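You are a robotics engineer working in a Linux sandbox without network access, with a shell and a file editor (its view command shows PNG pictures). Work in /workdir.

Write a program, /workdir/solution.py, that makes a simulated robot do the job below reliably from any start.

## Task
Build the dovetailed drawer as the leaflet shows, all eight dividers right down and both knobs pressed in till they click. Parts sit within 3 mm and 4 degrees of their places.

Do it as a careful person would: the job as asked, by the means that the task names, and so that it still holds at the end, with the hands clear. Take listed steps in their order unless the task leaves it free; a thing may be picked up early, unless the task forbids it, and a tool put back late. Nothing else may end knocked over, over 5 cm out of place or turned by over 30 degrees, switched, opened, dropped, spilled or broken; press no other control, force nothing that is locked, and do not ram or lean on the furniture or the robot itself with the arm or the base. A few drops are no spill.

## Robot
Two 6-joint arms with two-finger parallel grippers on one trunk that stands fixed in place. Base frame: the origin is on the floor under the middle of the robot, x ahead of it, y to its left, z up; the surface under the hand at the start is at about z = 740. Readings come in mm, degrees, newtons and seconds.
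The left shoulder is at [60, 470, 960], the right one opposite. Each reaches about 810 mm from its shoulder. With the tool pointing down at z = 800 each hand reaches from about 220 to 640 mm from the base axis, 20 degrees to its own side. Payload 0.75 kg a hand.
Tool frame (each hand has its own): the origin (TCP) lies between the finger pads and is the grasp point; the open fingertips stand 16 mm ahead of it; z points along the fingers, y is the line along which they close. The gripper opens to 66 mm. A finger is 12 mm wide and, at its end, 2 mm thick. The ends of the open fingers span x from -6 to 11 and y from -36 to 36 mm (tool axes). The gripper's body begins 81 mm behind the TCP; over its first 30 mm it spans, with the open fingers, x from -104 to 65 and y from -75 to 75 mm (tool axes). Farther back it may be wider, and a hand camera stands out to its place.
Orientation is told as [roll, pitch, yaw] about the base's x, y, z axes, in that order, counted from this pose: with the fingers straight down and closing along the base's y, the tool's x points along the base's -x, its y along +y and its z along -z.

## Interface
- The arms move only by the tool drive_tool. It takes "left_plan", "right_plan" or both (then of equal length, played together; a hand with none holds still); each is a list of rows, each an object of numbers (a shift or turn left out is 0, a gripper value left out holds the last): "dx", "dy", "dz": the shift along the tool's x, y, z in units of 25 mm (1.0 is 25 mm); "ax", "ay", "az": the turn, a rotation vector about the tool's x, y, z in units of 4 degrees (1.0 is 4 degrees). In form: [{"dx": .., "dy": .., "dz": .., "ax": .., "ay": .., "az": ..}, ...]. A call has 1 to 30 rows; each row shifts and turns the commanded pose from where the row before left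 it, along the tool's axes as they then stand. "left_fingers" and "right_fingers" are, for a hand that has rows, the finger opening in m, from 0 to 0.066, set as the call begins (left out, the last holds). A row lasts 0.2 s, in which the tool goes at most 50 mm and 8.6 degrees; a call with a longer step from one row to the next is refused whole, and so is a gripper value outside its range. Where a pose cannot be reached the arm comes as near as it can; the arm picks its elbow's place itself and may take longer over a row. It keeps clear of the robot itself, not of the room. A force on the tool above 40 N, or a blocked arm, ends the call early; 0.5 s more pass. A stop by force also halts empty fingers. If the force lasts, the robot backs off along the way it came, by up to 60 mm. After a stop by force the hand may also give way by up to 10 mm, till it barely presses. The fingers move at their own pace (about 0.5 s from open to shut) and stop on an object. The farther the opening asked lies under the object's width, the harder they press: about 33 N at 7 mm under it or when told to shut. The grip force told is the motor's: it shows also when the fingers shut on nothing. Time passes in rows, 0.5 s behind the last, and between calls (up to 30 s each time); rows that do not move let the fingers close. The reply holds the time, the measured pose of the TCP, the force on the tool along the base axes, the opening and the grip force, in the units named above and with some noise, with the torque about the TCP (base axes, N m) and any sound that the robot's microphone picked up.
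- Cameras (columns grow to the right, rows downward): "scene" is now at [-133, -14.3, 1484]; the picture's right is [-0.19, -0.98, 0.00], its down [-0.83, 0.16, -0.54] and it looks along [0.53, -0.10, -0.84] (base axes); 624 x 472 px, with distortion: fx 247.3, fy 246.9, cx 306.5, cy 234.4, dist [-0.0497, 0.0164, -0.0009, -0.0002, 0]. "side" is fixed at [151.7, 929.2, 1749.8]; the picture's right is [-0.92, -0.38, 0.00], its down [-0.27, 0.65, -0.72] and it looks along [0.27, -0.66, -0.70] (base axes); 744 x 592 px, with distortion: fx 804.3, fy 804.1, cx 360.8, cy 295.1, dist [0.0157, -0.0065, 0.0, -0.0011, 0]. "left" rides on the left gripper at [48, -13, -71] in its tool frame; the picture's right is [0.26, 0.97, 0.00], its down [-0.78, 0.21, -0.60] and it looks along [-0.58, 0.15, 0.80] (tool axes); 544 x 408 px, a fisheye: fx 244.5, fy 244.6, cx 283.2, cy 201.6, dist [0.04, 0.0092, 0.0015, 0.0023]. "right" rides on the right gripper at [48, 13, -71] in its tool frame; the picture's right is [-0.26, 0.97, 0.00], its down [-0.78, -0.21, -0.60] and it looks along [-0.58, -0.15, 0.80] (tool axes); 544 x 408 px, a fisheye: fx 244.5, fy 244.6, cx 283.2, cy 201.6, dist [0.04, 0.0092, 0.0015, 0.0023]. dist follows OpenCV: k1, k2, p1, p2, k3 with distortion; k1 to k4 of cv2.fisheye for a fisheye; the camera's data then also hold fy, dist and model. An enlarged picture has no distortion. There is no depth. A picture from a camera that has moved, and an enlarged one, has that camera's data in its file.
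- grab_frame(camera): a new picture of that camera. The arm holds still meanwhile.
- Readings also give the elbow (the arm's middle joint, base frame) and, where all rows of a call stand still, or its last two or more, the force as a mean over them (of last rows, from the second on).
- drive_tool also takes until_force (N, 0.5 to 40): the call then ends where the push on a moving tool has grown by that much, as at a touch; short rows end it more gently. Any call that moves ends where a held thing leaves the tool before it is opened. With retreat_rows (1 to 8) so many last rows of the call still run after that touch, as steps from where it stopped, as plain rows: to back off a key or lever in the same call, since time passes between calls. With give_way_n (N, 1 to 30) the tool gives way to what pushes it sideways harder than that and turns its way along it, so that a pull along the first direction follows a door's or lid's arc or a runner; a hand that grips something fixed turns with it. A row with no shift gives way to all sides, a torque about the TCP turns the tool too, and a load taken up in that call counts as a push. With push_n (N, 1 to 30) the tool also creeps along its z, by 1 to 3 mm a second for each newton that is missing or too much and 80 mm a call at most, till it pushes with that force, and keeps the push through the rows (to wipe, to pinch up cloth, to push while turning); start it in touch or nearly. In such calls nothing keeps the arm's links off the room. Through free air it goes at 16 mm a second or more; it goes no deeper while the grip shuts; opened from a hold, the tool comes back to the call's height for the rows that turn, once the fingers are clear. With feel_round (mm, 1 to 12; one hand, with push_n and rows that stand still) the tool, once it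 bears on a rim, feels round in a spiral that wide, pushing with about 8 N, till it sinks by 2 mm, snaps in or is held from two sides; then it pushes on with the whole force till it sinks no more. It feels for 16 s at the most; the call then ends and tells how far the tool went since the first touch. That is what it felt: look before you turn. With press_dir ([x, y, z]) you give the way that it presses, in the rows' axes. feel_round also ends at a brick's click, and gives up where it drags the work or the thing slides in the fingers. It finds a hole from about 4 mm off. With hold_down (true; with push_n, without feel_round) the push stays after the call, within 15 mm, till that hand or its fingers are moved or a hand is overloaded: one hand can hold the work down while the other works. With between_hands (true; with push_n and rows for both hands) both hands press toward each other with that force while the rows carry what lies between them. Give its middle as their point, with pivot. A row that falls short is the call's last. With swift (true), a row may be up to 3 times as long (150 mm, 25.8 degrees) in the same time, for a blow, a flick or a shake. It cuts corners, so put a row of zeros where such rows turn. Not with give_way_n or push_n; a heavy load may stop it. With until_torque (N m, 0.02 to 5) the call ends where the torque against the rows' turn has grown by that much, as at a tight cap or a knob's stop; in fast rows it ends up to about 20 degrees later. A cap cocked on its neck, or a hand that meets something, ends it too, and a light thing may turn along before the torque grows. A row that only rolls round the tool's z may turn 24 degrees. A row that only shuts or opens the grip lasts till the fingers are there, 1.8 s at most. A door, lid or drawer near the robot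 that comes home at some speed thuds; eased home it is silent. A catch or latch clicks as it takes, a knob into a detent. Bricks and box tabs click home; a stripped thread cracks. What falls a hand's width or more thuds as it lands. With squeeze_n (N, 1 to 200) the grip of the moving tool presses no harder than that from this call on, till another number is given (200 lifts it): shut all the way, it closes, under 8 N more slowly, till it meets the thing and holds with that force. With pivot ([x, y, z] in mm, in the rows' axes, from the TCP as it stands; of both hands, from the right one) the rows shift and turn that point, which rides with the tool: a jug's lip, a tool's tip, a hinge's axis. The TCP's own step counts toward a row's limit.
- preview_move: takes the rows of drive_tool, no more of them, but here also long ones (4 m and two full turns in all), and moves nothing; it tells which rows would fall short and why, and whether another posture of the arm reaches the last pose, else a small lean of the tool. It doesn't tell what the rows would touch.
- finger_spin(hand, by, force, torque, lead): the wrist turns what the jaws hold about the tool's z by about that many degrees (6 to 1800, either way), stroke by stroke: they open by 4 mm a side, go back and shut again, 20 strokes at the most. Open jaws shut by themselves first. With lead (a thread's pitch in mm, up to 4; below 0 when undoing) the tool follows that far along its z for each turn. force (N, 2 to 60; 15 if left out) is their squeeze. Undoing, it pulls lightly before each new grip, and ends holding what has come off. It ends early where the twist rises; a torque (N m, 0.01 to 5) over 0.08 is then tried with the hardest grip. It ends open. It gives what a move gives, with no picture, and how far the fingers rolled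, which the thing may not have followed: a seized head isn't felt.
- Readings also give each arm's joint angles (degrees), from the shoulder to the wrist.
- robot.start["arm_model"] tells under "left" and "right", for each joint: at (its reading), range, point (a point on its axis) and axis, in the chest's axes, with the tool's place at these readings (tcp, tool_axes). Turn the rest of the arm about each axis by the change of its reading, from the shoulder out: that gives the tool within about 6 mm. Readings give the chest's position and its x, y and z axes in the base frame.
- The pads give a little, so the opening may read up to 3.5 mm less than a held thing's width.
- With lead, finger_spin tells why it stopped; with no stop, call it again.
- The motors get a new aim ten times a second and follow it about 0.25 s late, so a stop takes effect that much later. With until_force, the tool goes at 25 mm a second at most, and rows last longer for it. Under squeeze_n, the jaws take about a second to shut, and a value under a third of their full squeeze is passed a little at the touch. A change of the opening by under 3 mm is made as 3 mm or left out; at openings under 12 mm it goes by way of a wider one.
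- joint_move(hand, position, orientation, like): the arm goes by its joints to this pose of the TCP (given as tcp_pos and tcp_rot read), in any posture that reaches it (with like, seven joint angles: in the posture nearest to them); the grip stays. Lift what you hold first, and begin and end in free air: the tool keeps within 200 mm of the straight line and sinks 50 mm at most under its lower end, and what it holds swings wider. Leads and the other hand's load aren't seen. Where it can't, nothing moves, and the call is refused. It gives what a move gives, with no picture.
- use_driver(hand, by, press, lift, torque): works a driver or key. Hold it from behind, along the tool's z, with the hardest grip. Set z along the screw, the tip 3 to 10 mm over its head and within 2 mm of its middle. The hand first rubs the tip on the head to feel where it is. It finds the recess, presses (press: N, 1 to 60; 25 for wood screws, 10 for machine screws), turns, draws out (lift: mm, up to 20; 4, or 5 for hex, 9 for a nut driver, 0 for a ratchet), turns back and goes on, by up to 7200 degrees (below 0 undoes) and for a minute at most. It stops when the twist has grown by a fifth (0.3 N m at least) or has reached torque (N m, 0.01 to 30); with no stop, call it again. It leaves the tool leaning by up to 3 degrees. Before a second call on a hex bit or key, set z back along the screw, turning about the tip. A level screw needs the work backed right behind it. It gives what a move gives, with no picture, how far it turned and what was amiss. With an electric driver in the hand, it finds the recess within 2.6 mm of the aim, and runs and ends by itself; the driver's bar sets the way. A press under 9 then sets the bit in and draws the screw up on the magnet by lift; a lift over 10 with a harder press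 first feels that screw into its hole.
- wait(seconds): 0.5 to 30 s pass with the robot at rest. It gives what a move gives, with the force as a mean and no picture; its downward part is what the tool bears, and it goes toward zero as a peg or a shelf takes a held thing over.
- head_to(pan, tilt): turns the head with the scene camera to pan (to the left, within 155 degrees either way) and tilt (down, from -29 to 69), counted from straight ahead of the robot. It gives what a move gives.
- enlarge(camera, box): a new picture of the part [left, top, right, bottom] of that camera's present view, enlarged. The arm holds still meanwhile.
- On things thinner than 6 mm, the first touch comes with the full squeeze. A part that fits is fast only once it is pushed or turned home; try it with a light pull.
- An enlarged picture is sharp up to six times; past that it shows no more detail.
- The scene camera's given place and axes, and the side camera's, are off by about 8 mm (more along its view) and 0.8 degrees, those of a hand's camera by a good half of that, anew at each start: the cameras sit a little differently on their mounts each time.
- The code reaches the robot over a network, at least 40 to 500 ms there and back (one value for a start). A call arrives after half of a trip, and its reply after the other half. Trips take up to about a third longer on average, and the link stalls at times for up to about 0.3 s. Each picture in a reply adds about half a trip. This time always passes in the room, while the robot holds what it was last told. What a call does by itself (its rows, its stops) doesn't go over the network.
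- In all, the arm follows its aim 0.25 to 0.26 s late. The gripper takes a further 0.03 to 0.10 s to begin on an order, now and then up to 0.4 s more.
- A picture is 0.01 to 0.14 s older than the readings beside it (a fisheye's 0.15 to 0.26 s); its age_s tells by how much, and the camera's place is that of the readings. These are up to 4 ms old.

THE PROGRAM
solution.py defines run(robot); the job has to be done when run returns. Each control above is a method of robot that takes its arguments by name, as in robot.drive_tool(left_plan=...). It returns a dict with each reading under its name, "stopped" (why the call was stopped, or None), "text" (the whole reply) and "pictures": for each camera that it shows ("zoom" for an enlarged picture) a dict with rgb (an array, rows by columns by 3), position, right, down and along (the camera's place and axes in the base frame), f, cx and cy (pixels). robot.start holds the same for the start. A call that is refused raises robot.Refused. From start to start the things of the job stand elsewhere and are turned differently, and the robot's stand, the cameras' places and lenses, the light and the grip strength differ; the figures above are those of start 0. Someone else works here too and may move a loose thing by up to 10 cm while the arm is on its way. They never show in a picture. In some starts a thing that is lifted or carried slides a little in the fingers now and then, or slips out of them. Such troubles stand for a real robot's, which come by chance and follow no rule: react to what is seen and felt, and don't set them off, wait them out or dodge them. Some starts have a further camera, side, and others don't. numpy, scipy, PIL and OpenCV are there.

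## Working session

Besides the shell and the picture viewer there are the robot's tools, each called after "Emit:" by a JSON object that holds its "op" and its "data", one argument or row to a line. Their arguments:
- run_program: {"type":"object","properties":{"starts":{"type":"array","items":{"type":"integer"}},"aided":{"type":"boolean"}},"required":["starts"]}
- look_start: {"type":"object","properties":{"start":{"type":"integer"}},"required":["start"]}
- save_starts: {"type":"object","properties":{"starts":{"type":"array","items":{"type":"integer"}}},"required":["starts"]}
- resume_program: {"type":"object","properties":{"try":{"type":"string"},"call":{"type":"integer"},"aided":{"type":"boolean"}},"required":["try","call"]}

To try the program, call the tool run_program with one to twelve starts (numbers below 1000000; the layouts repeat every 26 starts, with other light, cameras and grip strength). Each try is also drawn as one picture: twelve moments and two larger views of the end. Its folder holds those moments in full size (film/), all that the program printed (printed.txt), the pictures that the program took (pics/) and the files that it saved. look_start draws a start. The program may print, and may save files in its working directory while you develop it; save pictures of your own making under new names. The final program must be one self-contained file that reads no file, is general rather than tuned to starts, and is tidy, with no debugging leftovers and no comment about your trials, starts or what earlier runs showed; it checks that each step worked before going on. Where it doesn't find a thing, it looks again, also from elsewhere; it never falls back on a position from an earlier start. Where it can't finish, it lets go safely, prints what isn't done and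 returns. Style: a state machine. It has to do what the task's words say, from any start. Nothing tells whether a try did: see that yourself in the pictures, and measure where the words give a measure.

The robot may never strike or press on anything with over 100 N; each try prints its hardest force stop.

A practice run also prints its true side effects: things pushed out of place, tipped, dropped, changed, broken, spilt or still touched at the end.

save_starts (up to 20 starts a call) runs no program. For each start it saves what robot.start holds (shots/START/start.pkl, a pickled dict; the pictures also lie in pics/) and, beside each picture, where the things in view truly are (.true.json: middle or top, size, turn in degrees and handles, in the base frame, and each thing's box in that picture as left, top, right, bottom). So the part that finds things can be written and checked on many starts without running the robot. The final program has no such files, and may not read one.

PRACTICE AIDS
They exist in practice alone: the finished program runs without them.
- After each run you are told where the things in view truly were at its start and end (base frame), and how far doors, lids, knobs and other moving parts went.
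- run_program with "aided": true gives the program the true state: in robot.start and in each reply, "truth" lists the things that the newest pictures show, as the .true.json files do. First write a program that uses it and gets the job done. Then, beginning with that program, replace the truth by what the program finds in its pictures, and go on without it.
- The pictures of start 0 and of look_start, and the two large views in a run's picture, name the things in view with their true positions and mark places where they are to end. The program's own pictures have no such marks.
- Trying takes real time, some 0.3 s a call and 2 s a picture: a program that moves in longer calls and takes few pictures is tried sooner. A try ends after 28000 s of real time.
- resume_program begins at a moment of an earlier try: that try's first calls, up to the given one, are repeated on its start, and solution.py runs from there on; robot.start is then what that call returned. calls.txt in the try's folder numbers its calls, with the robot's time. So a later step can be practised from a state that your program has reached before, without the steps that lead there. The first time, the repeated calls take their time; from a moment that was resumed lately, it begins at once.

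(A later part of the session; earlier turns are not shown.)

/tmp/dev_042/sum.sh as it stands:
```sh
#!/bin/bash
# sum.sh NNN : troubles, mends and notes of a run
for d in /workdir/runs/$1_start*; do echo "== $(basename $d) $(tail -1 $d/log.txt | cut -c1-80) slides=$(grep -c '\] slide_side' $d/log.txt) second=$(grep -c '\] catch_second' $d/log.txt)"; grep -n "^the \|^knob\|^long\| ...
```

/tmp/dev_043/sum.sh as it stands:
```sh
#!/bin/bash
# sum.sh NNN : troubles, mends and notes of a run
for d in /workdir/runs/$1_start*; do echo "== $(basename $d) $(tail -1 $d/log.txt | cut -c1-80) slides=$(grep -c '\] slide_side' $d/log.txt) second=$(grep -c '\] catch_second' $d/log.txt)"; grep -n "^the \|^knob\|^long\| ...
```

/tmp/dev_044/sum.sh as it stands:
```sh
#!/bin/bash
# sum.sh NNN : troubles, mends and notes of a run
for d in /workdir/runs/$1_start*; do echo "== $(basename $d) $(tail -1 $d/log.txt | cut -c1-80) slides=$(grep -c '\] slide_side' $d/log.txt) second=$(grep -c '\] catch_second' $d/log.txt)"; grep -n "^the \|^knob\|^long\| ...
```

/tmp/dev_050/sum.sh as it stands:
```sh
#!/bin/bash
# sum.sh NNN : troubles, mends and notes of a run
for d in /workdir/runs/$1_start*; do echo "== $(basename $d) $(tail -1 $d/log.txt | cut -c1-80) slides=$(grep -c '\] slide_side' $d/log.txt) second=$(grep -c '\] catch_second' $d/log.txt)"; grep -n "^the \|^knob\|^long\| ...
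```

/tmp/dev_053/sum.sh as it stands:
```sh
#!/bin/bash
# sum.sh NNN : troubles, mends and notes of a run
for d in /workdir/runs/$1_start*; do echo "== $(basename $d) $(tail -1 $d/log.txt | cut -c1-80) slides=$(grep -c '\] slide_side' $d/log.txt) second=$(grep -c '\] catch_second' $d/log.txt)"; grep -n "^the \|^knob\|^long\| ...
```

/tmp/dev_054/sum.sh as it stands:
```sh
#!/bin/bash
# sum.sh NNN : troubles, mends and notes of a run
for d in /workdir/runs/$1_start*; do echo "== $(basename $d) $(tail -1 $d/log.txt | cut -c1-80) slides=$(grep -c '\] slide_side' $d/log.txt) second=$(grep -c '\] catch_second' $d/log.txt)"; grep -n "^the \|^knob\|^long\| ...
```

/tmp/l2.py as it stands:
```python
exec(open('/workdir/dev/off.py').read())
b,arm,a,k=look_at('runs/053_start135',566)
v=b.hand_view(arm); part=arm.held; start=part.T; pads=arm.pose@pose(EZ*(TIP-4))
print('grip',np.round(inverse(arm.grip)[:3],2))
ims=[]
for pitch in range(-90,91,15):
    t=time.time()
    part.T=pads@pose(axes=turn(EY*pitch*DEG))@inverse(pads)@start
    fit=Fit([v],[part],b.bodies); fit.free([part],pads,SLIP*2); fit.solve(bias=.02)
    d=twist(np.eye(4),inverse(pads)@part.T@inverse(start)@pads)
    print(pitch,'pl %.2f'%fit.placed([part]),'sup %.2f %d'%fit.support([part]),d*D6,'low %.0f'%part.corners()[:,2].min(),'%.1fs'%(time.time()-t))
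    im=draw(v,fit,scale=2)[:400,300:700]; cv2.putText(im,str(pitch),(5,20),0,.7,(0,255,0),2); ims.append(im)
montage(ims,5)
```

Emit:
{"op": "run_program", "data": {
  "starts": [141,142,143,144,145,146,147,148,149,150,151,152]
}}

```text
start 141: the program ran to its end; ended at 1485 s after 722 calls; force stops 0; side effects: drawer back is still touched; picture: runs/055_start141/film.png
truly, at the start (base frame, mm): oak drawer bottom middle [458.0, 59.0, 745.0], turned 179.0 degrees; dovetailed side middle [483.0, 215.0, 768.0], turned -63.0 degrees; dovetailed side middle [466.0, -107.0, 768.0], turned 83.0 degrees; ash back board middle [462.0, 490.0, 768.0], turned 11.0 degrees; walnut face board middle [568.0, -388.0, 768.0], turned -177.0 degrees; long divider middle [603.0, 400.0, 767.0], turned 1.0 degrees; long divider middle [603.0, 365.0, 767.0], turned 1.0 degrees; long divider middle [604.0, 330.0, 767.0], turned 1.0 degrees; short divider middle [464.0, -164.0, 767.0], turned -5.0 degrees; short divider middle [461.0, -199.0, 767.0], turned -5.0 degrees; short divider middle [459.0, -234.0, 767.0], turned -5.0 degrees; short divider middle [456.0, -269.0, 767.0], turned -5.0 degrees; short divider middle [453.0, -304.0, 767.0], turned -5.0 degrees; turned knob middle [665.0, -198.0, 760.0], turned -100.0 degrees; turned knob middle [655.0, -257.0, 760.0], turned -100.0 degrees; narrow grooved holder middle [603.0, 365.0, 749.0], turned -89.0 degrees
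truly, at the end (base frame, mm): oak drawer bottom middle [341.0, 119.0, 745.0], turned -151.0 degrees; dovetailed side middle [447.0, 178.0, 768.0], turned -151.0 degrees; dovetailed side middle [236.0, 59.0, 768.0], turned 29.0 degrees; ash back board middle [300.0, 193.0, 768.0], turned -151.0 degrees; walnut face board middle [382.0, 45.0, 768.0], turned 29.0 degrees; long divider middle [322.0, 152.0, 770.0], turned -151.0 degrees; long divider middle [341.0, 118.0, 770.0], turned 29.0 degrees; long divider middle [360.0, 84.0, 770.0], turned 29.0 degrees; short divider middle [273.0, 79.0, 770.0], turned 119.0 degrees; short divider middle [307.0, 99.0, 770.0], turned 119.0 degrees; short divider middle [341.0, 118.0, 770.0], turned 119.0 degrees; short divider middle [376.0, 138.0, 770.0], turned 119.0 degrees; short divider middle [410.0, 157.0, 770.0], turned 119.0 degrees; turned knob middle [339.0, 1.0, 768.0], turned 29.0 degrees; turned knob middle [442.0, 59.0, 768.0], turned 29.0 degrees; narrow grooved holder middle [603.0, 365.0, 749.0], turned -89.0 degrees
END real 3067 left 0 [('short divider 3', 1), ('the face', 1)]

start 142: the program ran to its end; ended at 1223 s after 663 calls; force stops 0; side effects: none; picture: runs/055_start142/film.png
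truly, at the start (base frame, mm): oak drawer bottom middle [533.0, -15.0, 745.0], turned -163.0 degrees; dovetailed side middle [479.0, 145.0, 768.0], turned -74.0 degrees; dovetailed side middle [458.0, -166.0, 768.0], turned 85.0 degrees; ash back board middle [585.0, 432.0, 768.0], turned -177.0 degrees; walnut face board middle [502.0, -424.0, 768.0], turned -170.0 degrees; long divider middle [539.0, 330.0, 767.0], turned -8.0 degrees; long divider middle [534.0, 296.0, 767.0], turned -8.0 degrees; long divider middle [529.0, 261.0, 767.0], turned -8.0 degrees; short divider middle [445.0, -216.0, 767.0], turned 1.0 degrees; short divider middle [446.0, -251.0, 767.0], turned 1.0 degrees; short divider middle [446.0, -286.0, 767.0], turned 1.0 degrees; short divider middle [447.0, -321.0, 767.0], turned 1.0 degrees; short divider middle [448.0, -356.0, 767.0], turned 1.0 degrees; turned knob middle [728.0, -266.0, 760.0], turned -97.0 degrees; turned knob middle [720.0, -326.0, 760.0], turned -97.0 degrees; narrow grooved holder middle [534.0, 296.0, 749.0], turned -98.0 degrees
truly, at the end (base frame, mm): oak drawer bottom middle [373.0, -16.0, 745.0], turned 175.0 degrees; dovetailed side middle [253.0, -4.0, 768.0], turned -5.0 degrees; dovetailed side middle [494.0, -27.0, 768.0], turned 175.0 degrees; ash back board middle [381.0, 67.0, 768.0], turned 175.0 degrees; walnut face board middle [365.0, -100.0, 768.0], turned -5.0 degrees; long divider middle [369.0, -55.0, 770.0], turned -6.0 degrees; long divider middle [377.0, 23.0, 770.0], turned 174.0 degrees; long divider middle [373.0, -16.0, 770.0], turned -6.0 degrees; short divider middle [295.0, -8.0, 770.0], turned 84.0 degrees; short divider middle [334.0, -12.0, 770.0], turned 84.0 degrees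; short divider middle [373.0, -16.0, 770.0], turned 84.0 degrees; short divider middle [413.0, -20.0, 770.0], turned 84.0 degrees; short divider middle [452.0, -23.0, 770.0], turned 84.0 degrees; turned knob middle [305.0, -111.0, 768.0], turned -5.0 degrees; turned knob middle [422.0, -122.0, 768.0], turned -5.0 degrees; wide grooved holder middle [446.0, -287.0, 749.0], turned -89.0 degrees
END real 2277 left 0 []

start 143: the program ran to its end; ended at 1220 s after 671 calls; force stops 0; side effects: none; picture: runs/055_start143/film.png
truly, at the start (base frame, mm): oak drawer bottom middle [507.0, -2.0, 745.0], turned 141.0 degrees; dovetailed side middle [526.0, 193.0, 768.0], turned -79.0 degrees; dovetailed side middle [529.0, -166.0, 768.0], turned 87.0 degrees; ash back board middle [640.0, 475.0, 768.0], turned 6.0 degrees; walnut face board middle [551.0, -457.0, 768.0], turned -174.0 degrees; long divider middle [512.0, 353.0, 767.0], turned -24.0 degrees; long divider middle [498.0, 321.0, 767.0], turned -24.0 degrees; long divider middle [484.0, 289.0, 767.0], turned -24.0 degrees; short divider middle [519.0, -218.0, 767.0], turned 4.0 degrees; short divider middle [521.0, -253.0, 767.0], turned 4.0 degrees; short divider middle [524.0, -288.0, 767.0], turned 4.0 degrees; short divider middle [526.0, -323.0, 767.0], turned 4.0 degrees; short divider middle [529.0, -358.0, 767.0], turned 4.0 degrees; turned knob middle [669.0, -302.0, 760.0], turned -85.0 degrees; turned knob middle [674.0, -362.0, 760.0], turned -85.0 degrees; wide grooved holder middle [524.0, -288.0, 749.0], turned -86.0 degrees
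truly, at the end (base frame, mm): oak drawer bottom middle [378.0, 13.0, 745.0], turned 174.0 degrees; dovetailed side middle [257.0, 27.0, 768.0], turned -6.0 degrees; dovetailed side middle [499.0, 0.0, 768.0], turned 174.0 degrees; ash back board middle [387.0, 98.0, 768.0], turned 174.0 degrees; walnut face board middle [369.0, -71.0, 768.0], turned -6.0 degrees; long divider middle [373.0, -26.0, 770.0], turned 174.0 degrees; long divider middle [377.0, 13.0, 770.0], turned 174.0 degrees; long divider middle [381.0, 52.0, 770.0], turned 174.0 degrees; short divider middle [456.0, 5.0, 770.0], turned 84.0 degrees; short divider middle [417.0, 9.0, 770.0], turned 84.0 degrees; short divider middle [377.0, 13.0, 770.0], turned 84.0 degrees; short divider middle [338.0, 17.0, 770.0], turned 84.0 degrees; short divider middle [299.0, 21.0, 770.0], turned 84.0 degrees; turned knob middle [308.0, -81.0, 768.0], turned -6.0 degrees; turned knob middle [426.0, -93.0, 768.0], turned -6.0 degrees; narrow grooved holder middle [498.0, 321.0, 749.0], turned -114.0 degrees
END real 2179 left 0 []

start 144: the program ran to its end; ended at 1379 s after 686 calls; force stops 0; side effects: none; picture: runs/055_start144/film.png
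truly, at the start (base frame, mm): oak drawer bottom middle [486.0, 33.0, 745.0], turned 24.0 degrees; dovetailed side middle [499.0, 215.0, 768.0], turned -83.0 degrees; dovetailed side middle [533.0, -123.0, 768.0], turned 99.0 degrees; ash back board middle [428.0, 390.0, 768.0], turned 4.0 degrees; walnut face board middle [651.0, -416.0, 768.0], turned 178.0 degrees; long divider middle [594.0, 338.0, 767.0], turned 2.0 degrees; long divider middle [596.0, 303.0, 767.0], turned 2.0 degrees; long divider middle [597.0, 268.0, 767.0], turned 2.0 degrees; short divider middle [512.0, -218.0, 767.0], turned 5.0 degrees; short divider middle [515.0, -253.0, 767.0], turned 5.0 degrees; short divider middle [518.0, -288.0, 767.0], turned 5.0 degrees; short divider middle [521.0, -323.0, 767.0], turned 5.0 degrees; short divider middle [523.0, -358.0, 767.0], turned 5.0 degrees; turned knob middle [736.0, -286.0, 760.0], turned -88.0 degrees; turned knob middle [738.0, -346.0, 760.0], turned -88.0 degrees; narrow grooved holder middle [596.0, 303.0, 749.0], turned -88.0 degrees
truly, at the end (base frame, mm): oak drawer bottom middle [378.0, 21.0, 745.0], turned 1.0 degrees; dovetailed side middle [257.0, 19.0, 768.0], turned 1.0 degrees; dovetailed side middle [499.0, 23.0, 768.0], turned -179.0 degrees; ash back board middle [376.0, 104.0, 768.0], turned -179.0 degrees; walnut face board middle [380.0, -63.0, 768.0], turned 1.0 degrees; long divider middle [379.0, -18.0, 770.0], turned 1.0 degrees; long divider middle [378.0, 21.0, 770.0], turned 1.0 degrees; long divider middle [377.0, 60.0, 770.0], turned -179.0 degrees; short divider middle [339.0, 20.0, 770.0], turned 91.0 degrees; short divider middle [299.0, 19.0, 770.0], turned 91.0 degrees; short divider middle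 [417.0, 21.0, 770.0], turned 91.0 degrees; short divider middle [457.0, 22.0, 770.0], turned 91.0 degrees; short divider middle [378.0, 21.0, 770.0], turned 91.0 degrees; turned knob middle [321.0, -81.0, 768.0], turned 1.0 degrees; turned knob middle [439.0, -79.0, 768.0], turned 1.0 degrees; wide grooved holder middle [518.0, -289.0, 749.0], turned -85.0 degrees
END real 2412 left 0 []

start 145: the program ran to its end; ended at 1346 s after 695 calls; force stops 0; side effects: none; picture: runs/055_start145/film.png
truly, at the start (base frame, mm): oak drawer bottom middle [494.0, 62.0, 745.0], turned 18.0 degrees; dovetailed side middle [455.0, 226.0, 768.0], turned -109.0 degrees; dovetailed side middle [532.0, -95.0, 768.0], turned 102.0 degrees; ash back board middle [432.0, 498.0, 768.0], turned -170.0 degrees; walnut face board middle [584.0, -402.0, 768.0], turned -162.0 degrees; long divider middle [501.0, 384.0, 767.0], turned -12.0 degrees; long divider middle [494.0, 350.0, 767.0], turned -12.0 degrees; long divider middle [487.0, 316.0, 767.0], turned -12.0 degrees; short divider middle [477.0, -162.0, 767.0], turned -3.0 degrees; short divider middle [475.0, -197.0, 767.0], turned -3.0 degrees; short divider middle [473.0, -232.0, 767.0], turned -3.0 degrees; short divider middle [471.0, -267.0, 767.0], turned -3.0 degrees; short divider middle [470.0, -302.0, 767.0], turned -3.0 degrees; turned knob middle [685.0, -212.0, 760.0], turned -69.0 degrees; turned knob middle [707.0, -268.0, 760.0], turned -69.0 degrees; narrow grooved holder middle [494.0, 350.0, 749.0], turned -102.0 degrees
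truly, at the end (base frame, mm): oak drawer bottom middle [388.0, 39.0, 745.0], turned 3.0 degrees; dovetailed side middle [509.0, 45.0, 768.0], turned -177.0 degrees; dovetailed side middle [267.0, 33.0, 768.0], turned 3.0 degrees; ash back board middle [384.0, 122.0, 768.0], turned -177.0 degrees; walnut face board middle [392.0, -45.0, 768.0], turned 3.0 degrees; long divider middle [390.0, 0.0, 770.0], turned -177.0 degrees; long divider middle [388.0, 39.0, 770.0], turned -177.0 degrees; long divider middle [386.0, 78.0, 770.0], turned -177.0 degrees; short divider middle [309.0, 35.0, 770.0], turned 93.0 degrees; short divider middle [349.0, 37.0, 770.0], turned -87.0 degrees; short divider middle [388.0, 39.0, 770.0], turned 93.0 degrees; short divider middle [467.0, 43.0, 770.0], turned 93.0 degrees; short divider middle [427.0, 41.0, 770.0], turned 93.0 degrees; turned knob middle [452.0, -58.0, 768.0], turned 3.0 degrees; turned knob middle [334.0, -64.0, 768.0], turned 3.0 degrees; narrow grooved holder middle [494.0, 350.0, 749.0], turned -102.0 degrees
END real 2358 left 0 []

start 146: the program ran to its end; ended at 1344 s after 649 calls; force stops 0; side effects: none; picture: runs/055_start146/film.png
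truly, at the start (base frame, mm): oak drawer bottom middle [492.0, 3.0, 745.0], turned -11.0 degrees; dovetailed side middle [524.0, 152.0, 768.0], turned -90.0 degrees; dovetailed side middle [439.0, -162.0, 768.0], turned 87.0 degrees; ash back board middle [653.0, 431.0, 768.0], turned -177.0 degrees; walnut face board middle [615.0, -424.0, 768.0], turned -173.0 degrees; long divider middle [648.0, 350.0, 767.0], turned 0.0 degrees; long divider middle [648.0, 315.0, 767.0], turned 0.0 degrees; long divider middle [648.0, 280.0, 767.0], turned 0.0 degrees; short divider middle [545.0, -213.0, 767.0], turned 0.0 degrees; short divider middle [546.0, -248.0, 767.0], turned 0.0 degrees; short divider middle [546.0, -283.0, 767.0], turned 0.0 degrees; short divider middle [546.0, -318.0, 767.0], turned 0.0 degrees; short divider middle [547.0, -353.0, 767.0], turned 0.0 degrees; turned knob middle [715.0, -278.0, 760.0], turned -90.0 degrees; turned knob middle [715.0, -338.0, 760.0], turned -90.0 degrees; raised panel middle [315.0, 1030.0, 750.0], turned -90.0 degrees
truly, at the end (base frame, mm): oak drawer bottom middle [384.0, 20.0, 745.0], turned 1.0 degrees; dovetailed side middle [505.0, 23.0, 768.0], turned -179.0 degrees; dovetailed side middle [263.0, 17.0, 768.0], turned 1.0 degrees; ash back board middle [382.0, 104.0, 768.0], turned -179.0 degrees; walnut face board middle [386.0, -65.0, 768.0], turned 1.0 degrees; long divider middle [385.0, -19.0, 770.0], turned 1.0 degrees; long divider middle [384.0, 20.0, 770.0], turned 1.0 degrees; long divider middle [383.0, 59.0, 770.0], turned -179.0 degrees; short divider middle [305.0, 19.0, 770.0], turned 91.0 degrees; short divider middle [344.0, 19.0, 770.0], turned 91.0 degrees; short divider middle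 [384.0, 20.0, 770.0], turned 91.0 degrees; short divider middle [423.0, 21.0, 770.0], turned 91.0 degrees; short divider middle [463.0, 22.0, 770.0], turned 91.0 degrees; turned knob middle [327.0, -83.0, 768.0], turned 1.0 degrees; turned knob middle [445.0, -80.0, 768.0], turned 1.0 degrees
END real 2292 left 0 []

start 147: the program ran to its end; ended at 1368 s after 688 calls; force stops 0; side effects: none; picture: runs/055_start147/film.png
truly, at the start (base frame, mm): oak drawer bottom middle [452.0, -3.0, 745.0], turned -82.0 degrees; dovetailed side middle [539.0, 157.0, 768.0], turned -87.0 degrees; dovetailed side middle [539.0, -196.0, 768.0], turned 95.0 degrees; ash back board middle [551.0, 419.0, 768.0], turned 152.0 degrees; walnut face board middle [418.0, -494.0, 768.0], turned -172.0 degrees; long divider middle [509.0, 280.0, 767.0], turned 5.0 degrees; long divider middle [512.0, 245.0, 767.0], turned 5.0 degrees; long divider middle [515.0, 210.0, 767.0], turned 5.0 degrees; short divider middle [470.0, -267.0, 767.0], turned -5.0 degrees; short divider middle [467.0, -302.0, 767.0], turned -5.0 degrees; short divider middle [463.0, -337.0, 767.0], turned -5.0 degrees; short divider middle [460.0, -372.0, 767.0], turned -5.0 degrees; short divider middle [457.0, -407.0, 767.0], turned -5.0 degrees; turned knob middle [662.0, -286.0, 760.0], turned -73.0 degrees; turned knob middle [680.0, -343.0, 760.0], turned -73.0 degrees; wide grooved holder middle [463.0, -337.0, 749.0], turned -95.0 degrees
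truly, at the end (base frame, mm): oak drawer bottom middle [380.0, 11.0, 745.0], turned -5.0 degrees; dovetailed side middle [259.0, 21.0, 768.0], turned -5.0 degrees; dovetailed side middle [501.0, 1.0, 768.0], turned 175.0 degrees; ash back board middle [387.0, 95.0, 768.0], turned 175.0 degrees; walnut face board middle [373.0, -73.0, 768.0], turned -5.0 degrees; long divider middle [376.0, -28.0, 770.0], turned 175.0 degrees; long divider middle [380.0, 11.0, 770.0], turned -5.0 degrees; long divider middle [383.0, 50.0, 770.0], turned 175.0 degrees; short divider middle [301.0, 18.0, 770.0], turned 85.0 degrees; short divider middle [340.0, 14.0, 770.0], turned 85.0 degrees; short divider middle [380.0, 11.0, 770.0], turned 85.0 degrees; short divider middle [419.0, 7.0, 770.0], turned 85.0 degrees; short divider middle [458.0, 4.0, 770.0], turned 85.0 degrees; turned knob middle [430.0, -95.0, 768.0], turned -5.0 degrees; turned knob middle [313.0, -85.0, 768.0], turned -5.0 degrees; wide grooved holder middle [463.0, -337.0, 749.0], turned -95.0 degrees
END real 2314 left 0 []

start 148: the program ran to its end; ended at 1313 s after 712 calls; force stops 0; side effects: none; picture: runs/055_start148/film.png
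truly, at the start (base frame, mm): oak drawer bottom middle [523.0, 8.0, 745.0], turned -131.0 degrees; dovetailed side middle [600.0, 210.0, 768.0], turned -90.0 degrees; dovetailed side middle [554.0, -166.0, 768.0], turned 91.0 degrees; ash back board middle [568.0, 518.0, 768.0], turned -154.0 degrees; walnut face board middle [560.0, -438.0, 768.0], turned 178.0 degrees; long divider middle [625.0, 369.0, 767.0], turned 16.0 degrees; long divider middle [635.0, 336.0, 767.0], turned 16.0 degrees; long divider middle [645.0, 302.0, 767.0], turned 16.0 degrees; short divider middle [469.0, -214.0, 767.0], turned 7.0 degrees; short divider middle [473.0, -249.0, 767.0], turned 7.0 degrees; short divider middle [478.0, -284.0, 767.0], turned 7.0 degrees; short divider middle [482.0, -319.0, 767.0], turned 7.0 degrees; short divider middle [487.0, -353.0, 767.0], turned 7.0 degrees; turned knob middle [696.0, -305.0, 760.0], turned -116.0 degrees; turned knob middle [670.0, -359.0, 760.0], turned -116.0 degrees; wide grooved holder middle [478.0, -284.0, 749.0], turned -83.0 degrees
truly, at the end (base frame, mm): oak drawer bottom middle [380.0, 2.0, 745.0], turned -175.0 degrees; dovetailed side middle [501.0, 13.0, 768.0], turned -175.0 degrees; dovetailed side middle [259.0, -8.0, 768.0], turned 5.0 degrees; ash back board middle [373.0, 87.0, 768.0], turned -175.0 degrees; walnut face board middle [388.0, -82.0, 768.0], turned 5.0 degrees; long divider middle [384.0, -37.0, 770.0], turned 5.0 degrees; long divider middle [380.0, 2.0, 770.0], turned 5.0 degrees; long divider middle [376.0, 41.0, 770.0], turned -175.0 degrees; short divider middle [380.0, 2.0, 770.0], turned -85.0 degrees; short divider middle [302.0, -5.0, 770.0], turned 95.0 degrees; short divider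 middle [341.0, -2.0, 770.0], turned 95.0 degrees; short divider middle [419.0, 5.0, 770.0], turned 95.0 degrees; short divider middle [458.0, 8.0, 770.0], turned 95.0 degrees; turned knob middle [330.0, -104.0, 768.0], turned 5.0 degrees; turned knob middle [448.0, -93.0, 768.0], turned 5.0 degrees; wide grooved holder middle [478.0, -284.0, 749.0], turned -83.0 degrees
END real 2463 left 0 [('short divider 1', 1)]

start 149: the program ran to its end; ended at 1335 s after 682 calls; force stops 0; side effects: none; picture: runs/055_start149/film.png
truly, at the start (base frame, mm): oak drawer bottom middle [528.0, 86.0, 745.0], turned 32.0 degrees; dovetailed side middle [561.0, 253.0, 768.0], turned -92.0 degrees; dovetailed side middle [618.0, -152.0, 768.0], turned 89.0 degrees; ash back board middle [722.0, 470.0, 768.0], turned 175.0 degrees; walnut face board middle [548.0, -367.0, 768.0], turned 178.0 degrees; long divider middle [491.0, 366.0, 767.0], turned 1.0 degrees; long divider middle [491.0, 331.0, 767.0], turned 1.0 degrees; long divider middle [492.0, 296.0, 767.0], turned 1.0 degrees; short divider middle [382.0, -106.0, 767.0], turned 6.0 degrees; short divider middle [386.0, -141.0, 767.0], turned 6.0 degrees; short divider middle [390.0, -176.0, 767.0], turned 6.0 degrees; short divider middle [394.0, -210.0, 767.0], turned 6.0 degrees; short divider middle [398.0, -245.0, 767.0], turned 6.0 degrees; turned knob middle [555.0, -244.0, 760.0], turned -90.0 degrees; turned knob middle [555.0, -304.0, 760.0], turned -90.0 degrees; wide grooved holder middle [390.0, -176.0, 749.0], turned -84.0 degrees
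truly, at the end (base frame, mm): oak drawer bottom middle [394.0, 72.0, 745.0], turned 9.0 degrees; dovetailed side middle [514.0, 90.0, 768.0], turned -171.0 degrees; dovetailed side middle [275.0, 54.0, 768.0], turned 8.0 degrees; ash back board middle [382.0, 155.0, 768.0], turned -171.0 degrees; walnut face board middle [407.0, -11.0, 768.0], turned 9.0 degrees; long divider middle [394.0, 72.0, 770.0], turned -171.0 degrees; long divider middle [389.0, 111.0, 770.0], turned -171.0 degrees; long divider middle [400.0, 34.0, 770.0], turned -171.0 degrees; short divider middle [317.0, 61.0, 770.0], turned 98.0 degrees; short divider middle [356.0, 67.0, 770.0], turned -82.0 degrees; short divider middle [433.0, 78.0, 770.0], turned 98.0 degrees; short divider middle [472.0, 84.0, 770.0], turned 98.0 degrees; short divider middle [394.0, 73.0, 770.0], turned 99.0 degrees; turned knob middle [351.0, -37.0, 768.0], turned 9.0 degrees; turned knob middle [468.0, -19.0, 768.0], turned 9.0 degrees; narrow grooved holder middle [491.0, 331.0, 749.0], turned -89.0 degrees
END real 2438 left 0 [('short divider 1', 3)]

start 150: the program ran to its end; ended at 1606 s after 697 calls; force stops 0; side effects: none; picture: runs/055_start150/film.png
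truly, at the start (base frame, mm): oak drawer bottom middle [432.0, -37.0, 745.0], turned 36.0 degrees; dovetailed side middle [540.0, 143.0, 768.0], turned -94.0 degrees; dovetailed side middle [580.0, -210.0, 768.0], turned 79.0 degrees; ash back board middle [511.0, 376.0, 768.0], turned -14.0 degrees; walnut face board middle [545.0, -500.0, 768.0], turned -176.0 degrees; long divider middle [511.0, 282.0, 767.0], turned -12.0 degrees; long divider middle [504.0, 247.0, 767.0], turned -12.0 degrees; long divider middle [497.0, 213.0, 767.0], turned -12.0 degrees; short divider middle [408.0, -277.0, 767.0], turned 4.0 degrees; short divider middle [411.0, -312.0, 767.0], turned 4.0 degrees; short divider middle [413.0, -346.0, 767.0], turned 4.0 degrees; short divider middle [415.0, -381.0, 767.0], turned 4.0 degrees; short divider middle [417.0, -416.0, 767.0], turned 4.0 degrees; turned knob middle [716.0, -304.0, 760.0], turned -70.0 degrees; turned knob middle [736.0, -361.0, 760.0], turned -70.0 degrees; wide grooved holder middle [413.0, -346.0, 749.0], turned -86.0 degrees
truly, at the end (base frame, mm): oak drawer bottom middle [390.0, 19.0, 745.0], turned 7.0 degrees; dovetailed side middle [510.0, 33.0, 768.0], turned -173.0 degrees; dovetailed side middle [269.0, 5.0, 768.0], turned 7.0 degrees; ash back board middle [380.0, 103.0, 768.0], turned -174.0 degrees; walnut face board middle [400.0, -65.0, 768.0], turned 7.0 degrees; long divider middle [395.0, -20.0, 770.0], turned -173.0 degrees; long divider middle [390.0, 19.0, 770.0], turned -173.0 degrees; long divider middle [385.0, 57.0, 770.0], turned 7.0 degrees; short divider middle [468.0, 28.0, 770.0], turned 97.0 degrees; short divider middle [429.0, 24.0, 770.0], turned 97.0 degrees; short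 divider middle [390.0, 19.0, 770.0], turned 97.0 degrees; short divider middle [351.0, 14.0, 770.0], turned 97.0 degrees; short divider middle [312.0, 10.0, 770.0], turned 97.0 degrees; turned knob middle [461.0, -74.0, 768.0], turned 7.0 degrees; turned knob middle [343.0, -88.0, 768.0], turned 7.0 degrees; wide grooved holder middle [413.0, -347.0, 749.0], turned -86.0 degrees
END real 2667 left 0 [('long divider 3', 2)]

start 151: the program ran to its end; ended at 1681 s after 882 calls; force stops 0; side effects: none; picture: runs/055_start151/film.png
truly, at the start (base frame, mm): oak drawer bottom middle [600.0, 69.0, 745.0], turned -59.0 degrees; dovetailed side middle [569.0, 248.0, 768.0], turned -93.0 degrees; dovetailed side middle [575.0, -112.0, 768.0], turned 89.0 degrees; ash back board middle [468.0, 484.0, 768.0], turned -9.0 degrees; walnut face board middle [458.0, -342.0, 768.0], turned 180.0 degrees; long divider middle [590.0, 377.0, 767.0], turned -3.0 degrees; long divider middle [588.0, 342.0, 767.0], turned -3.0 degrees; long divider middle [586.0, 307.0, 767.0], turned -3.0 degrees; short divider middle [516.0, -154.0, 767.0], turned -1.0 degrees; short divider middle [515.0, -189.0, 767.0], turned -1.0 degrees; short divider middle [515.0, -224.0, 767.0], turned -1.0 degrees; short divider middle [514.0, -259.0, 767.0], turned -1.0 degrees; short divider middle [514.0, -294.0, 767.0], turned -1.0 degrees; turned knob middle [728.0, -217.0, 760.0], turned -90.0 degrees; turned knob middle [728.0, -277.0, 760.0], turned -90.0 degrees; wide grooved holder middle [515.0, -224.0, 749.0], turned -91.0 degrees
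truly, at the end (base frame, mm): oak drawer bottom middle [351.0, 75.0, 745.0], turned -13.0 degrees; dovetailed side middle [232.0, 103.0, 768.0], turned -13.0 degrees; dovetailed side middle [469.0, 47.0, 768.0], turned 167.0 degrees; ash back board middle [369.0, 157.0, 768.0], turned 167.0 degrees; walnut face board middle [331.0, -8.0, 768.0], turned -13.0 degrees; long divider middle [341.0, 38.0, 770.0], turned 167.0 degrees; long divider middle [359.0, 114.0, 770.0], turned 167.0 degrees; long divider middle [350.0, 76.0, 770.0], turned 167.0 degrees; short divider middle [389.0, 66.0, 770.0], turned 77.0 degrees; short divider middle [427.0, 57.0, 770.0], turned 77.0 degrees; short divider middle [351.0, 76.0, 770.0], turned 77.0 degrees; short divider middle [312.0, 84.0, 770.0], turned 77.0 degrees; short divider middle [274.0, 94.0, 771.0], turned 76.0 degrees; turned knob middle [385.0, -37.0, 768.0], turned -13.0 degrees; turned knob middle [270.0, -11.0, 768.0], turned -13.0 degrees
END real 2756 left 0 [('short divider 4', 1)]

start 152: the program ran to its end; ended at 1346 s after 689 calls; force stops 0; side effects: none; picture: runs/055_start152/film.png
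truly, at the start (base frame, mm): oak drawer bottom middle [472.0, -31.0, 745.0], turned 9.0 degrees; dovetailed side middle [502.0, 129.0, 768.0], turned -86.0 degrees; dovetailed side middle [483.0, -197.0, 768.0], turned 92.0 degrees; ash back board middle [586.0, 436.0, 768.0], turned 27.0 degrees; walnut face board middle [615.0, -484.0, 768.0], turned 176.0 degrees; long divider middle [510.0, 295.0, 767.0], turned 12.0 degrees; long divider middle [518.0, 261.0, 767.0], turned 12.0 degrees; long divider middle [525.0, 227.0, 767.0], turned 12.0 degrees; short divider middle [526.0, -275.0, 767.0], turned -5.0 degrees; short divider middle [523.0, -310.0, 767.0], turned -5.0 degrees; short divider middle [519.0, -344.0, 767.0], turned -5.0 degrees; short divider middle [516.0, -379.0, 767.0], turned -5.0 degrees; short divider middle [513.0, -414.0, 767.0], turned -5.0 degrees; turned knob middle [692.0, -320.0, 760.0], turned -107.0 degrees; turned knob middle [675.0, -377.0, 760.0], turned -107.0 degrees; narrow grooved holder middle [518.0, 261.0, 749.0], turned -78.0 degrees
truly, at the end (base frame, mm): oak drawer bottom middle [395.0, 19.0, 745.0], turned 4.0 degrees; dovetailed side middle [516.0, 27.0, 768.0], turned -176.0 degrees; dovetailed side middle [274.0, 12.0, 768.0], turned 4.0 degrees; ash back board middle [389.0, 102.0, 768.0], turned -176.0 degrees; walnut face board middle [400.0, -65.0, 768.0], turned 4.0 degrees; long divider middle [397.0, -20.0, 770.0], turned 4.0 degrees; long divider middle [394.0, 19.0, 770.0], turned -176.0 degrees; long divider middle [392.0, 58.0, 770.0], turned -176.0 degrees; short divider middle [473.0, 24.0, 770.0], turned 94.0 degrees; short divider middle [434.0, 22.0, 770.0], turned 94.0 degrees; short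 divider middle [394.0, 19.0, 770.0], turned 94.0 degrees; short divider middle [355.0, 17.0, 770.0], turned 94.0 degrees; short divider middle [316.0, 14.0, 770.0], turned 94.0 degrees; turned knob middle [343.0, -85.0, 768.0], turned 4.0 degrees; turned knob middle [460.0, -77.0, 768.0], turned 4.0 degrees; wide grooved holder middle [519.0, -345.0, 749.0], turned -95.0 degrees
END real 2351 left 0 [('the near side', 1)]
```

```bash
cd /workdir; dev/sum.sh 055 150 6 | cut -c1-200 | head -70; awk '/choose short divider 3/{f=1} f' runs/055_start141/log.txt | grep -v "^     ends" | cut -c1-190 | head -60
```

```text
== 055_start141 END real 3067 slides=0 second=0
152:the face: the right arm was stopped: stopped in row 7 (right hand): the held thing left the tool; the commanded pose is now the measured one
549:short divider 3: the right arm was stopped: stopped in row 24 (right hand): the held thing left the tool; the commanded pose is now the measured o
== 055_start142 END real 2277 slides=0 second=0
451:checked short divider 1 [-1.1 -0.4  3.6 -0.1 -1.0 -0.1] [ 2.3  4.9]  -> press_down
== 055_start143 END real 2179 slides=0 second=0
== 055_start144 END real 2412 slides=0 second=0
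696:checked long divider 2 [-0.0  0.4  2.6  0.0 -1.1  0.0] [ 0.3  4.8]  -> press_down
== 055_start145 END real 2358 slides=0 second=0
== 055_start146 END real 2292 slides=0 second=0
== 055_start147 END real 2314 slides=0 second=0
== 055_start148 END real 2463 slides=0 second=0
469:short divider 1: it sticks on the way down
== 055_start149 END real 2438 slides=0 second=0
447:short divider 1: the right arm was stopped: out of reach
453:short divider 1: the right arm was stopped: out of reach
459:short divider 1: the right arm was stopped: out of reach
== 055_start150 END real 2667 slides=0 second=0
141:checked the back [-1.2 -0.8  2.1 -0.2  0.9  0.0] [ 3.9  0.3]  -> press_down
369:  look 374 FAILED the long is not where it should be
370:long divider 3: the long is not where it should be
379:  look 384 FAILED the long is not where it should be
380:long divider 3: the long is not where it should be
== 055_start151 END real 2756 slides=2 second=0
738:short divider 4: it sticks on the way down
== 055_start152 END real 2351 slides=0 second=0
74:the near side: the right arm was stopped: stopped in row 5 (right hand): the held thing left the tool; the commanded pose is now the measured one
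708:checked long divider 2 [-0.1 -0.4  2.4 -0.0 -0.9 -0.0] [ 0.5  4.4]  -> press_down
[504] choose short divider 3 t=1024 real=1834
[504] reach short divider 3 t=1024 real=1846
  grasp right tilt -15 at 16 open 24/20 cost 0.6 drop 0 top True inner True unseen False
  move 505 r 23 miss [-2.5 -1.9 -1.3 -0.1  0.3  0.0] F [ 8.0  8.0 -4.0] w 24.1 
  look 506 corr [-0.9  0.5  0.1 -0.3  0.0 -0.0] sup 0.67 0.76 part 0.57/236 pl 0.56 foc 0.59  3s
[508] take short divider 3 t=1039 real=1860
  move 509 r 3 miss [-0.5 -0.0  1.5 -0.1 -0.0 -0.1] F [ 1.0  2.0  4.0] w 24.1 
  look 509 corr [-0.2  0.2 -0.0 -0.0 -0.0 -0.0] sup 0.67 part 0.53/181 pl 0.53 foc 0.60  2s
  move 511 r 8 miss [-0.4 -0.7 -0.7 -0.1 -0.0 -0.3] F [ 0.0  1.0  4.0] w 24.1 
[512] lift short divider 3 t=1047 real=1870
  move 513 r 8 miss [ 1.1  0.0  0.1  0.2  0.0 -0.0] F [ 0.0 -0.0 -6.0] w 5.0  off [-254.2  -74.0   69.3   -0.2   -0.0   85.6]
  look 513 corr [-0.0  0.2  0.1 -0.1  0.1  0.0] sup 0.69 part 0.36/142 pl 0.38 foc 0.60 grip [-2.3  0.3 -0.8 -0.2  8.6 -0.3]  off [-252.7  -69.3   68.5    6.4   -7.1   85.9] 2s
[514] bring short divider 3 t=1050 real=1876
   STOP 515 stopped in row 24 (right hand): the held thing left the tool; the commanded pose is now the measured one
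   NOTE 515 stopped in row 24 (right hand) the held thing left the tool; the commanded pose is now the measured one
  move 515 r 23 miss [ 1.1 -0.1 -1.0  0.2 -0.3  0.2] F [ 5.0  7.0  1.0] w 0.0  off [  0.0   1.3  68.0   0.3   0.2   0.2]
short divider 3: the right arm was stopped: stopped in row 24 (right hand): the held thing left the tool; the commanded pose is now the measured one
[515] recover short divider 3 t=1056 real=1892
  move 516 r 1 miss [ 1.2  1.7  3.4  0.2 -0.2 -0.1] F [-5.0 -5.0 -3.0] w 0.0 
[517] survey short divider 3 t=1058 real=1897
  move 518 r 26 miss [ 0.2  1.2  0.1 -0.0 -0.2  0.1] F [-6.0  4.0 -5.0] w 0.0 
[521] choose short divider 3 t=1064 real=1940
[521] search short divider 3 t=1064 real=1940
   fallen short 0.53 [430.0  -6.1 742.6] [-139.6    1.4   91.6]
  move 524 r 23 miss [ 0.7 -0.1  0.7  0.3  0.1 -0.1] F [ -8.0 -10.0  -1.0] w 65.8 
  look 524 corr [-0.3  0.5 -0.0  0.0 -0.2 -0.0] sup 0.74 part 0.00/0 pl 0.60 foc 0.60  2s
   fallen short 0.86 [416.6  -2.8 765.5] [-131.8   16.9   88.7]
[525] choose short divider 3 t=1088 real=2016
[525] reach short divider 3 t=1088 real=2028
  grasp right tilt 10 at 20 open 56/54 cost 40.2 drop 0 top False inner False unseen False
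  move 526 r 7 miss [ 0.0 -0.1  0.8  0.2 -0.4  0.0] F [ -9.0 -13.0  -0.0] w 55.9 
  look 527 corr [-0.2  0.4  0.2 -0.1  0.0 -0.0] sup 0.77 0.79 part 0.88/383 pl 0.84 foc 0.84  9s
[529] take short divider 3 t=1109 real=2081
  move 530 r 4 miss [ 0.3  0.6  1.4 -0.1  0.0 -0.1] F [ -8.0 -11.0   2.0] w 55.9 
  look 530 corr [ 0.1  0.5 -0.1 -0.1 -0.1 -0.0] sup 0.77 part 0.90/213 pl 0.82 foc 0.60  3s
  move 532 r 10 miss [-0.4  0.6  1.2 -0.1 -0.0 -0.2] F [ -8.0 -12.0   3.0] w 55.9 
[533] lift short divider 3 t=1118 real=2104
  move 534 r 8 miss [ 0.0  0.3  1.0  0.0 -0.1  0.2] F [ 0.0  1.0 -7.0] w 37.0  off [161.2  11.3  95.8  86.1 -43.5 -68.4]
  look 534 corr [-0.1  0.4 -0.4  0.0 -0.0  0.0] sup 0.74 part 0.78/226 pl 0.73 foc 0.60 grip [ 1.0 -0.0  1.7 -0.0  0.7  0.1]  off [160.5  10.9  93.3  85.6 -43.9 -68.0] 3s
[535] bring short divider 3 t=1121 real=2114
[535] hand_over short divider 3 t=1121 real=2114
  move 536 r 14 miss [-0.9 -0.0 -1.4 -0.2  0.1  0.2] F [11.0 10.0 -2.0] w 37.0  off [-151.0    7.5  164.2   40.9   24.0   57.7]
  look 536 corr [ 0.2  0.2  0.3  0.1 -0.0 -0.0] sup 0.71 part 0.71/225 pl 0.70 foc 0.60 grip [-0.0  0.0 -0.1 -0.0  0.1  0.1]  off [-150.9    7.2  164.5   40.9   23.8   57.7] 4s
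[537] reach short divider 3 t=1126 real=2135
  grasp left tilt 15 at -16 open 20/20 cost 6.0 drop 0 top True inner True unseen False
  move 539 l 44 miss [ 1.1  1.6  0.4  0.2 -0.2  0.1] F [-15.0   9.0  -3.0] w 19.7 
  look 540 corr [ 1.3 -0.5  1.1  0.0 -0.2 -0.1] sup 0.73 0.79 part 0.74/347 pl 0.62 foc 0.62  5s
[542] take short divider 3 t=1140 real=2179
  move 543 l 4 miss [ 0.3  0.9 -0.7  0.0 -0.3 -0.1] F [-14.0  12.0  -1.0] w 19.7 
  look 543 corr [-0.3 -0.6  0.1  0.1 -0.0 -0.1] sup 0.71 part 0.73/173 pl 0.58 foc 0.60  3s
  move 545 l 10 miss [ 0.2  0.4 -0.2  0.1 -0.2 -0.2] F [-13.0  11.0  -0.0] w 19.7 
  move 548 r 10 miss [-0.6 -0.2 -1.7 -0.1 -0.1 -0.2] F [10.0  9.0 -2.0] w 65.9  off [-153.6    7.0  168.7   39.6   23.1   57.0]
  move 549 r 23 miss [-0.2  0.5 -0.0  0.1  0.0  0.0] F [-5.0  2.0 -3.0] w 65.9  off [-153.5    6.8  168.0   39.6   23.1   56.9]
  look 549 corr [ 0.0 -0.8  0.1 -0.0  0.0  0.0] sup 0.70 part 0.64/88 pl 0.54 foc 0.60 grip [ 0.3  0.1 -1.1 -0.1 -0.4  0.1]  off [-154.1    6.8  169.0   39.9   22.8   56.8] 3s
[550] bring short divider 3 t=1159 real=2232
  move 551 l 29 miss [ 0.4 -0.5 -0.1  0.1  0.1 -0.1] F [  8.0 -10.0  -0.0] w 5.0  off [ 0.6 -0.0 68.9 -0.0  0.1 -0.1]
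  look 551 corr [-0.9  0.4 -0.8 -0.4 -0.1  0.1] sup 0.74 0.81 part 0.74/211 pl 0.61 foc 0.76 grip [-0.5 -0.1  0.0 -0.1  0.5  0.0]  off [ 0.2 -0.7 68.2 -0.0  0.2  0.1] 5s
[553] start_divider short divider 3 t=1167 real=2259
  move 554 l 6 miss [ 1.3 -0.4  0.3  0.0 -0.1 -0.0] F [ 2.0 -2.0  4.0] w 5.0  off [13.6  1.0 61.7  0.1 -7.1 -0.0]
  look 554 corr [ 0.2 -1.4  0.0  0.0  0.0  0.0] sup 0.74 0.82 part 0.75/199 pl 0.65 foc 0.76 grip [-0.2 -0.0  0.2  0.0  0.2  0.0]  off [15.0  0.5 61.6  0.1 -6.9  0.0] 5s
```

View /workdir/runs/055_start141/film.png

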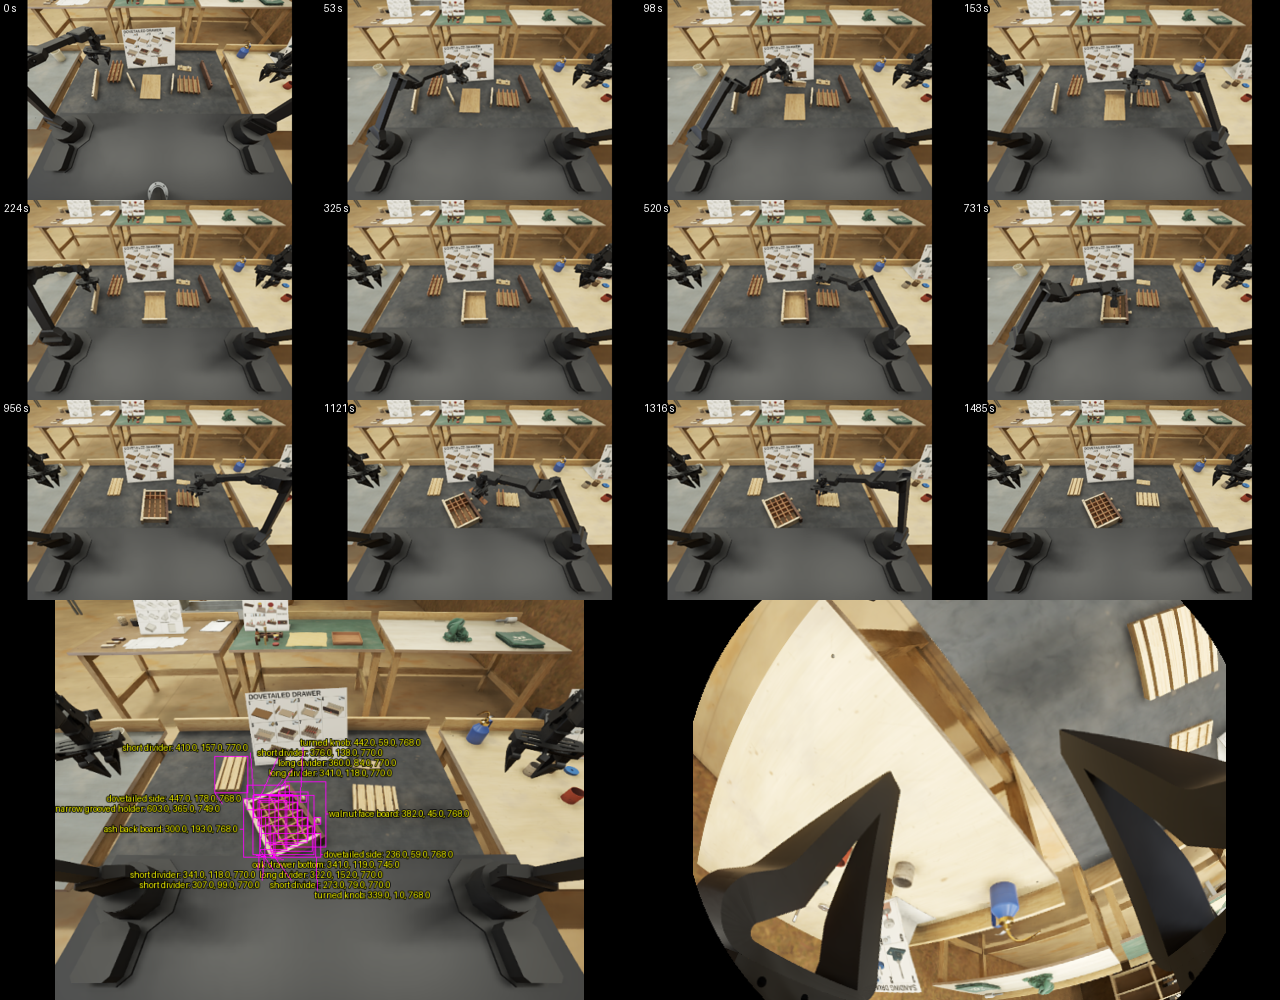

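```bash
cd /workdir; sed -e "s#'runs/053_start135',566#'runs/055_start141',513#" -e 's/SLIP\*2/SLIP*4/' -e 's/range(-90,91,15)/(-40,-20,0,10,20,30,40,50,60,70)/' /tmp/l2.py > /tmp/l3.py; python /tmp/l3.py
```

```text
grip [[ 0.97 -0.00 -0.26 17.73]
 [-0.00 -1.00  0.00  0.00]
 [-0.26  0.00 -0.97 40.10]]
-40 pl 0.17 sup 0.15 200 [ -1.40   0.00   0.36  -0.00 -41.13  -0.00] low 786 0.2s
-20 pl 0.25 sup 0.22 145 [ -4.74   0.00  19.34  -0.00 -15.33  -0.00] low 787 0.0s
0 pl 0.22 sup 0.31 147 [-4.69  0.00  2.95 -0.00 10.74 -0.00] low 802 0.0s
10 pl 0.39 sup 0.38 139 [ 2.84  0.00  3.09  0.00 14.67 -0.00] low 794 0.0s
20 pl 0.36 sup 0.34 148 [-0.24  0.00  5.00  0.00 16.98 -0.00] low 790 0.0s
30 pl 0.22 sup 0.20 148 [-0.87  0.00  2.79  0.00 30.46 -0.00] low 775 0.0s
40 pl 0.20 sup 0.18 142 [ 2.20  0.00  3.05  0.00 43.13 -0.00] low 762 0.0s
50 pl 0.17 sup 0.15 165 [-0.23  0.00  1.23  0.00 49.91 -0.00] low 759 0.0s
60 pl 0.26 sup 0.23 177 [-24.34   0.00  23.99   0.00  74.32  -0.00] low 736 0.1s
70 pl 0.23 sup 0.21 207 [-13.32   0.00  22.09   0.00  86.94   0.00] low 737 0.1s
```

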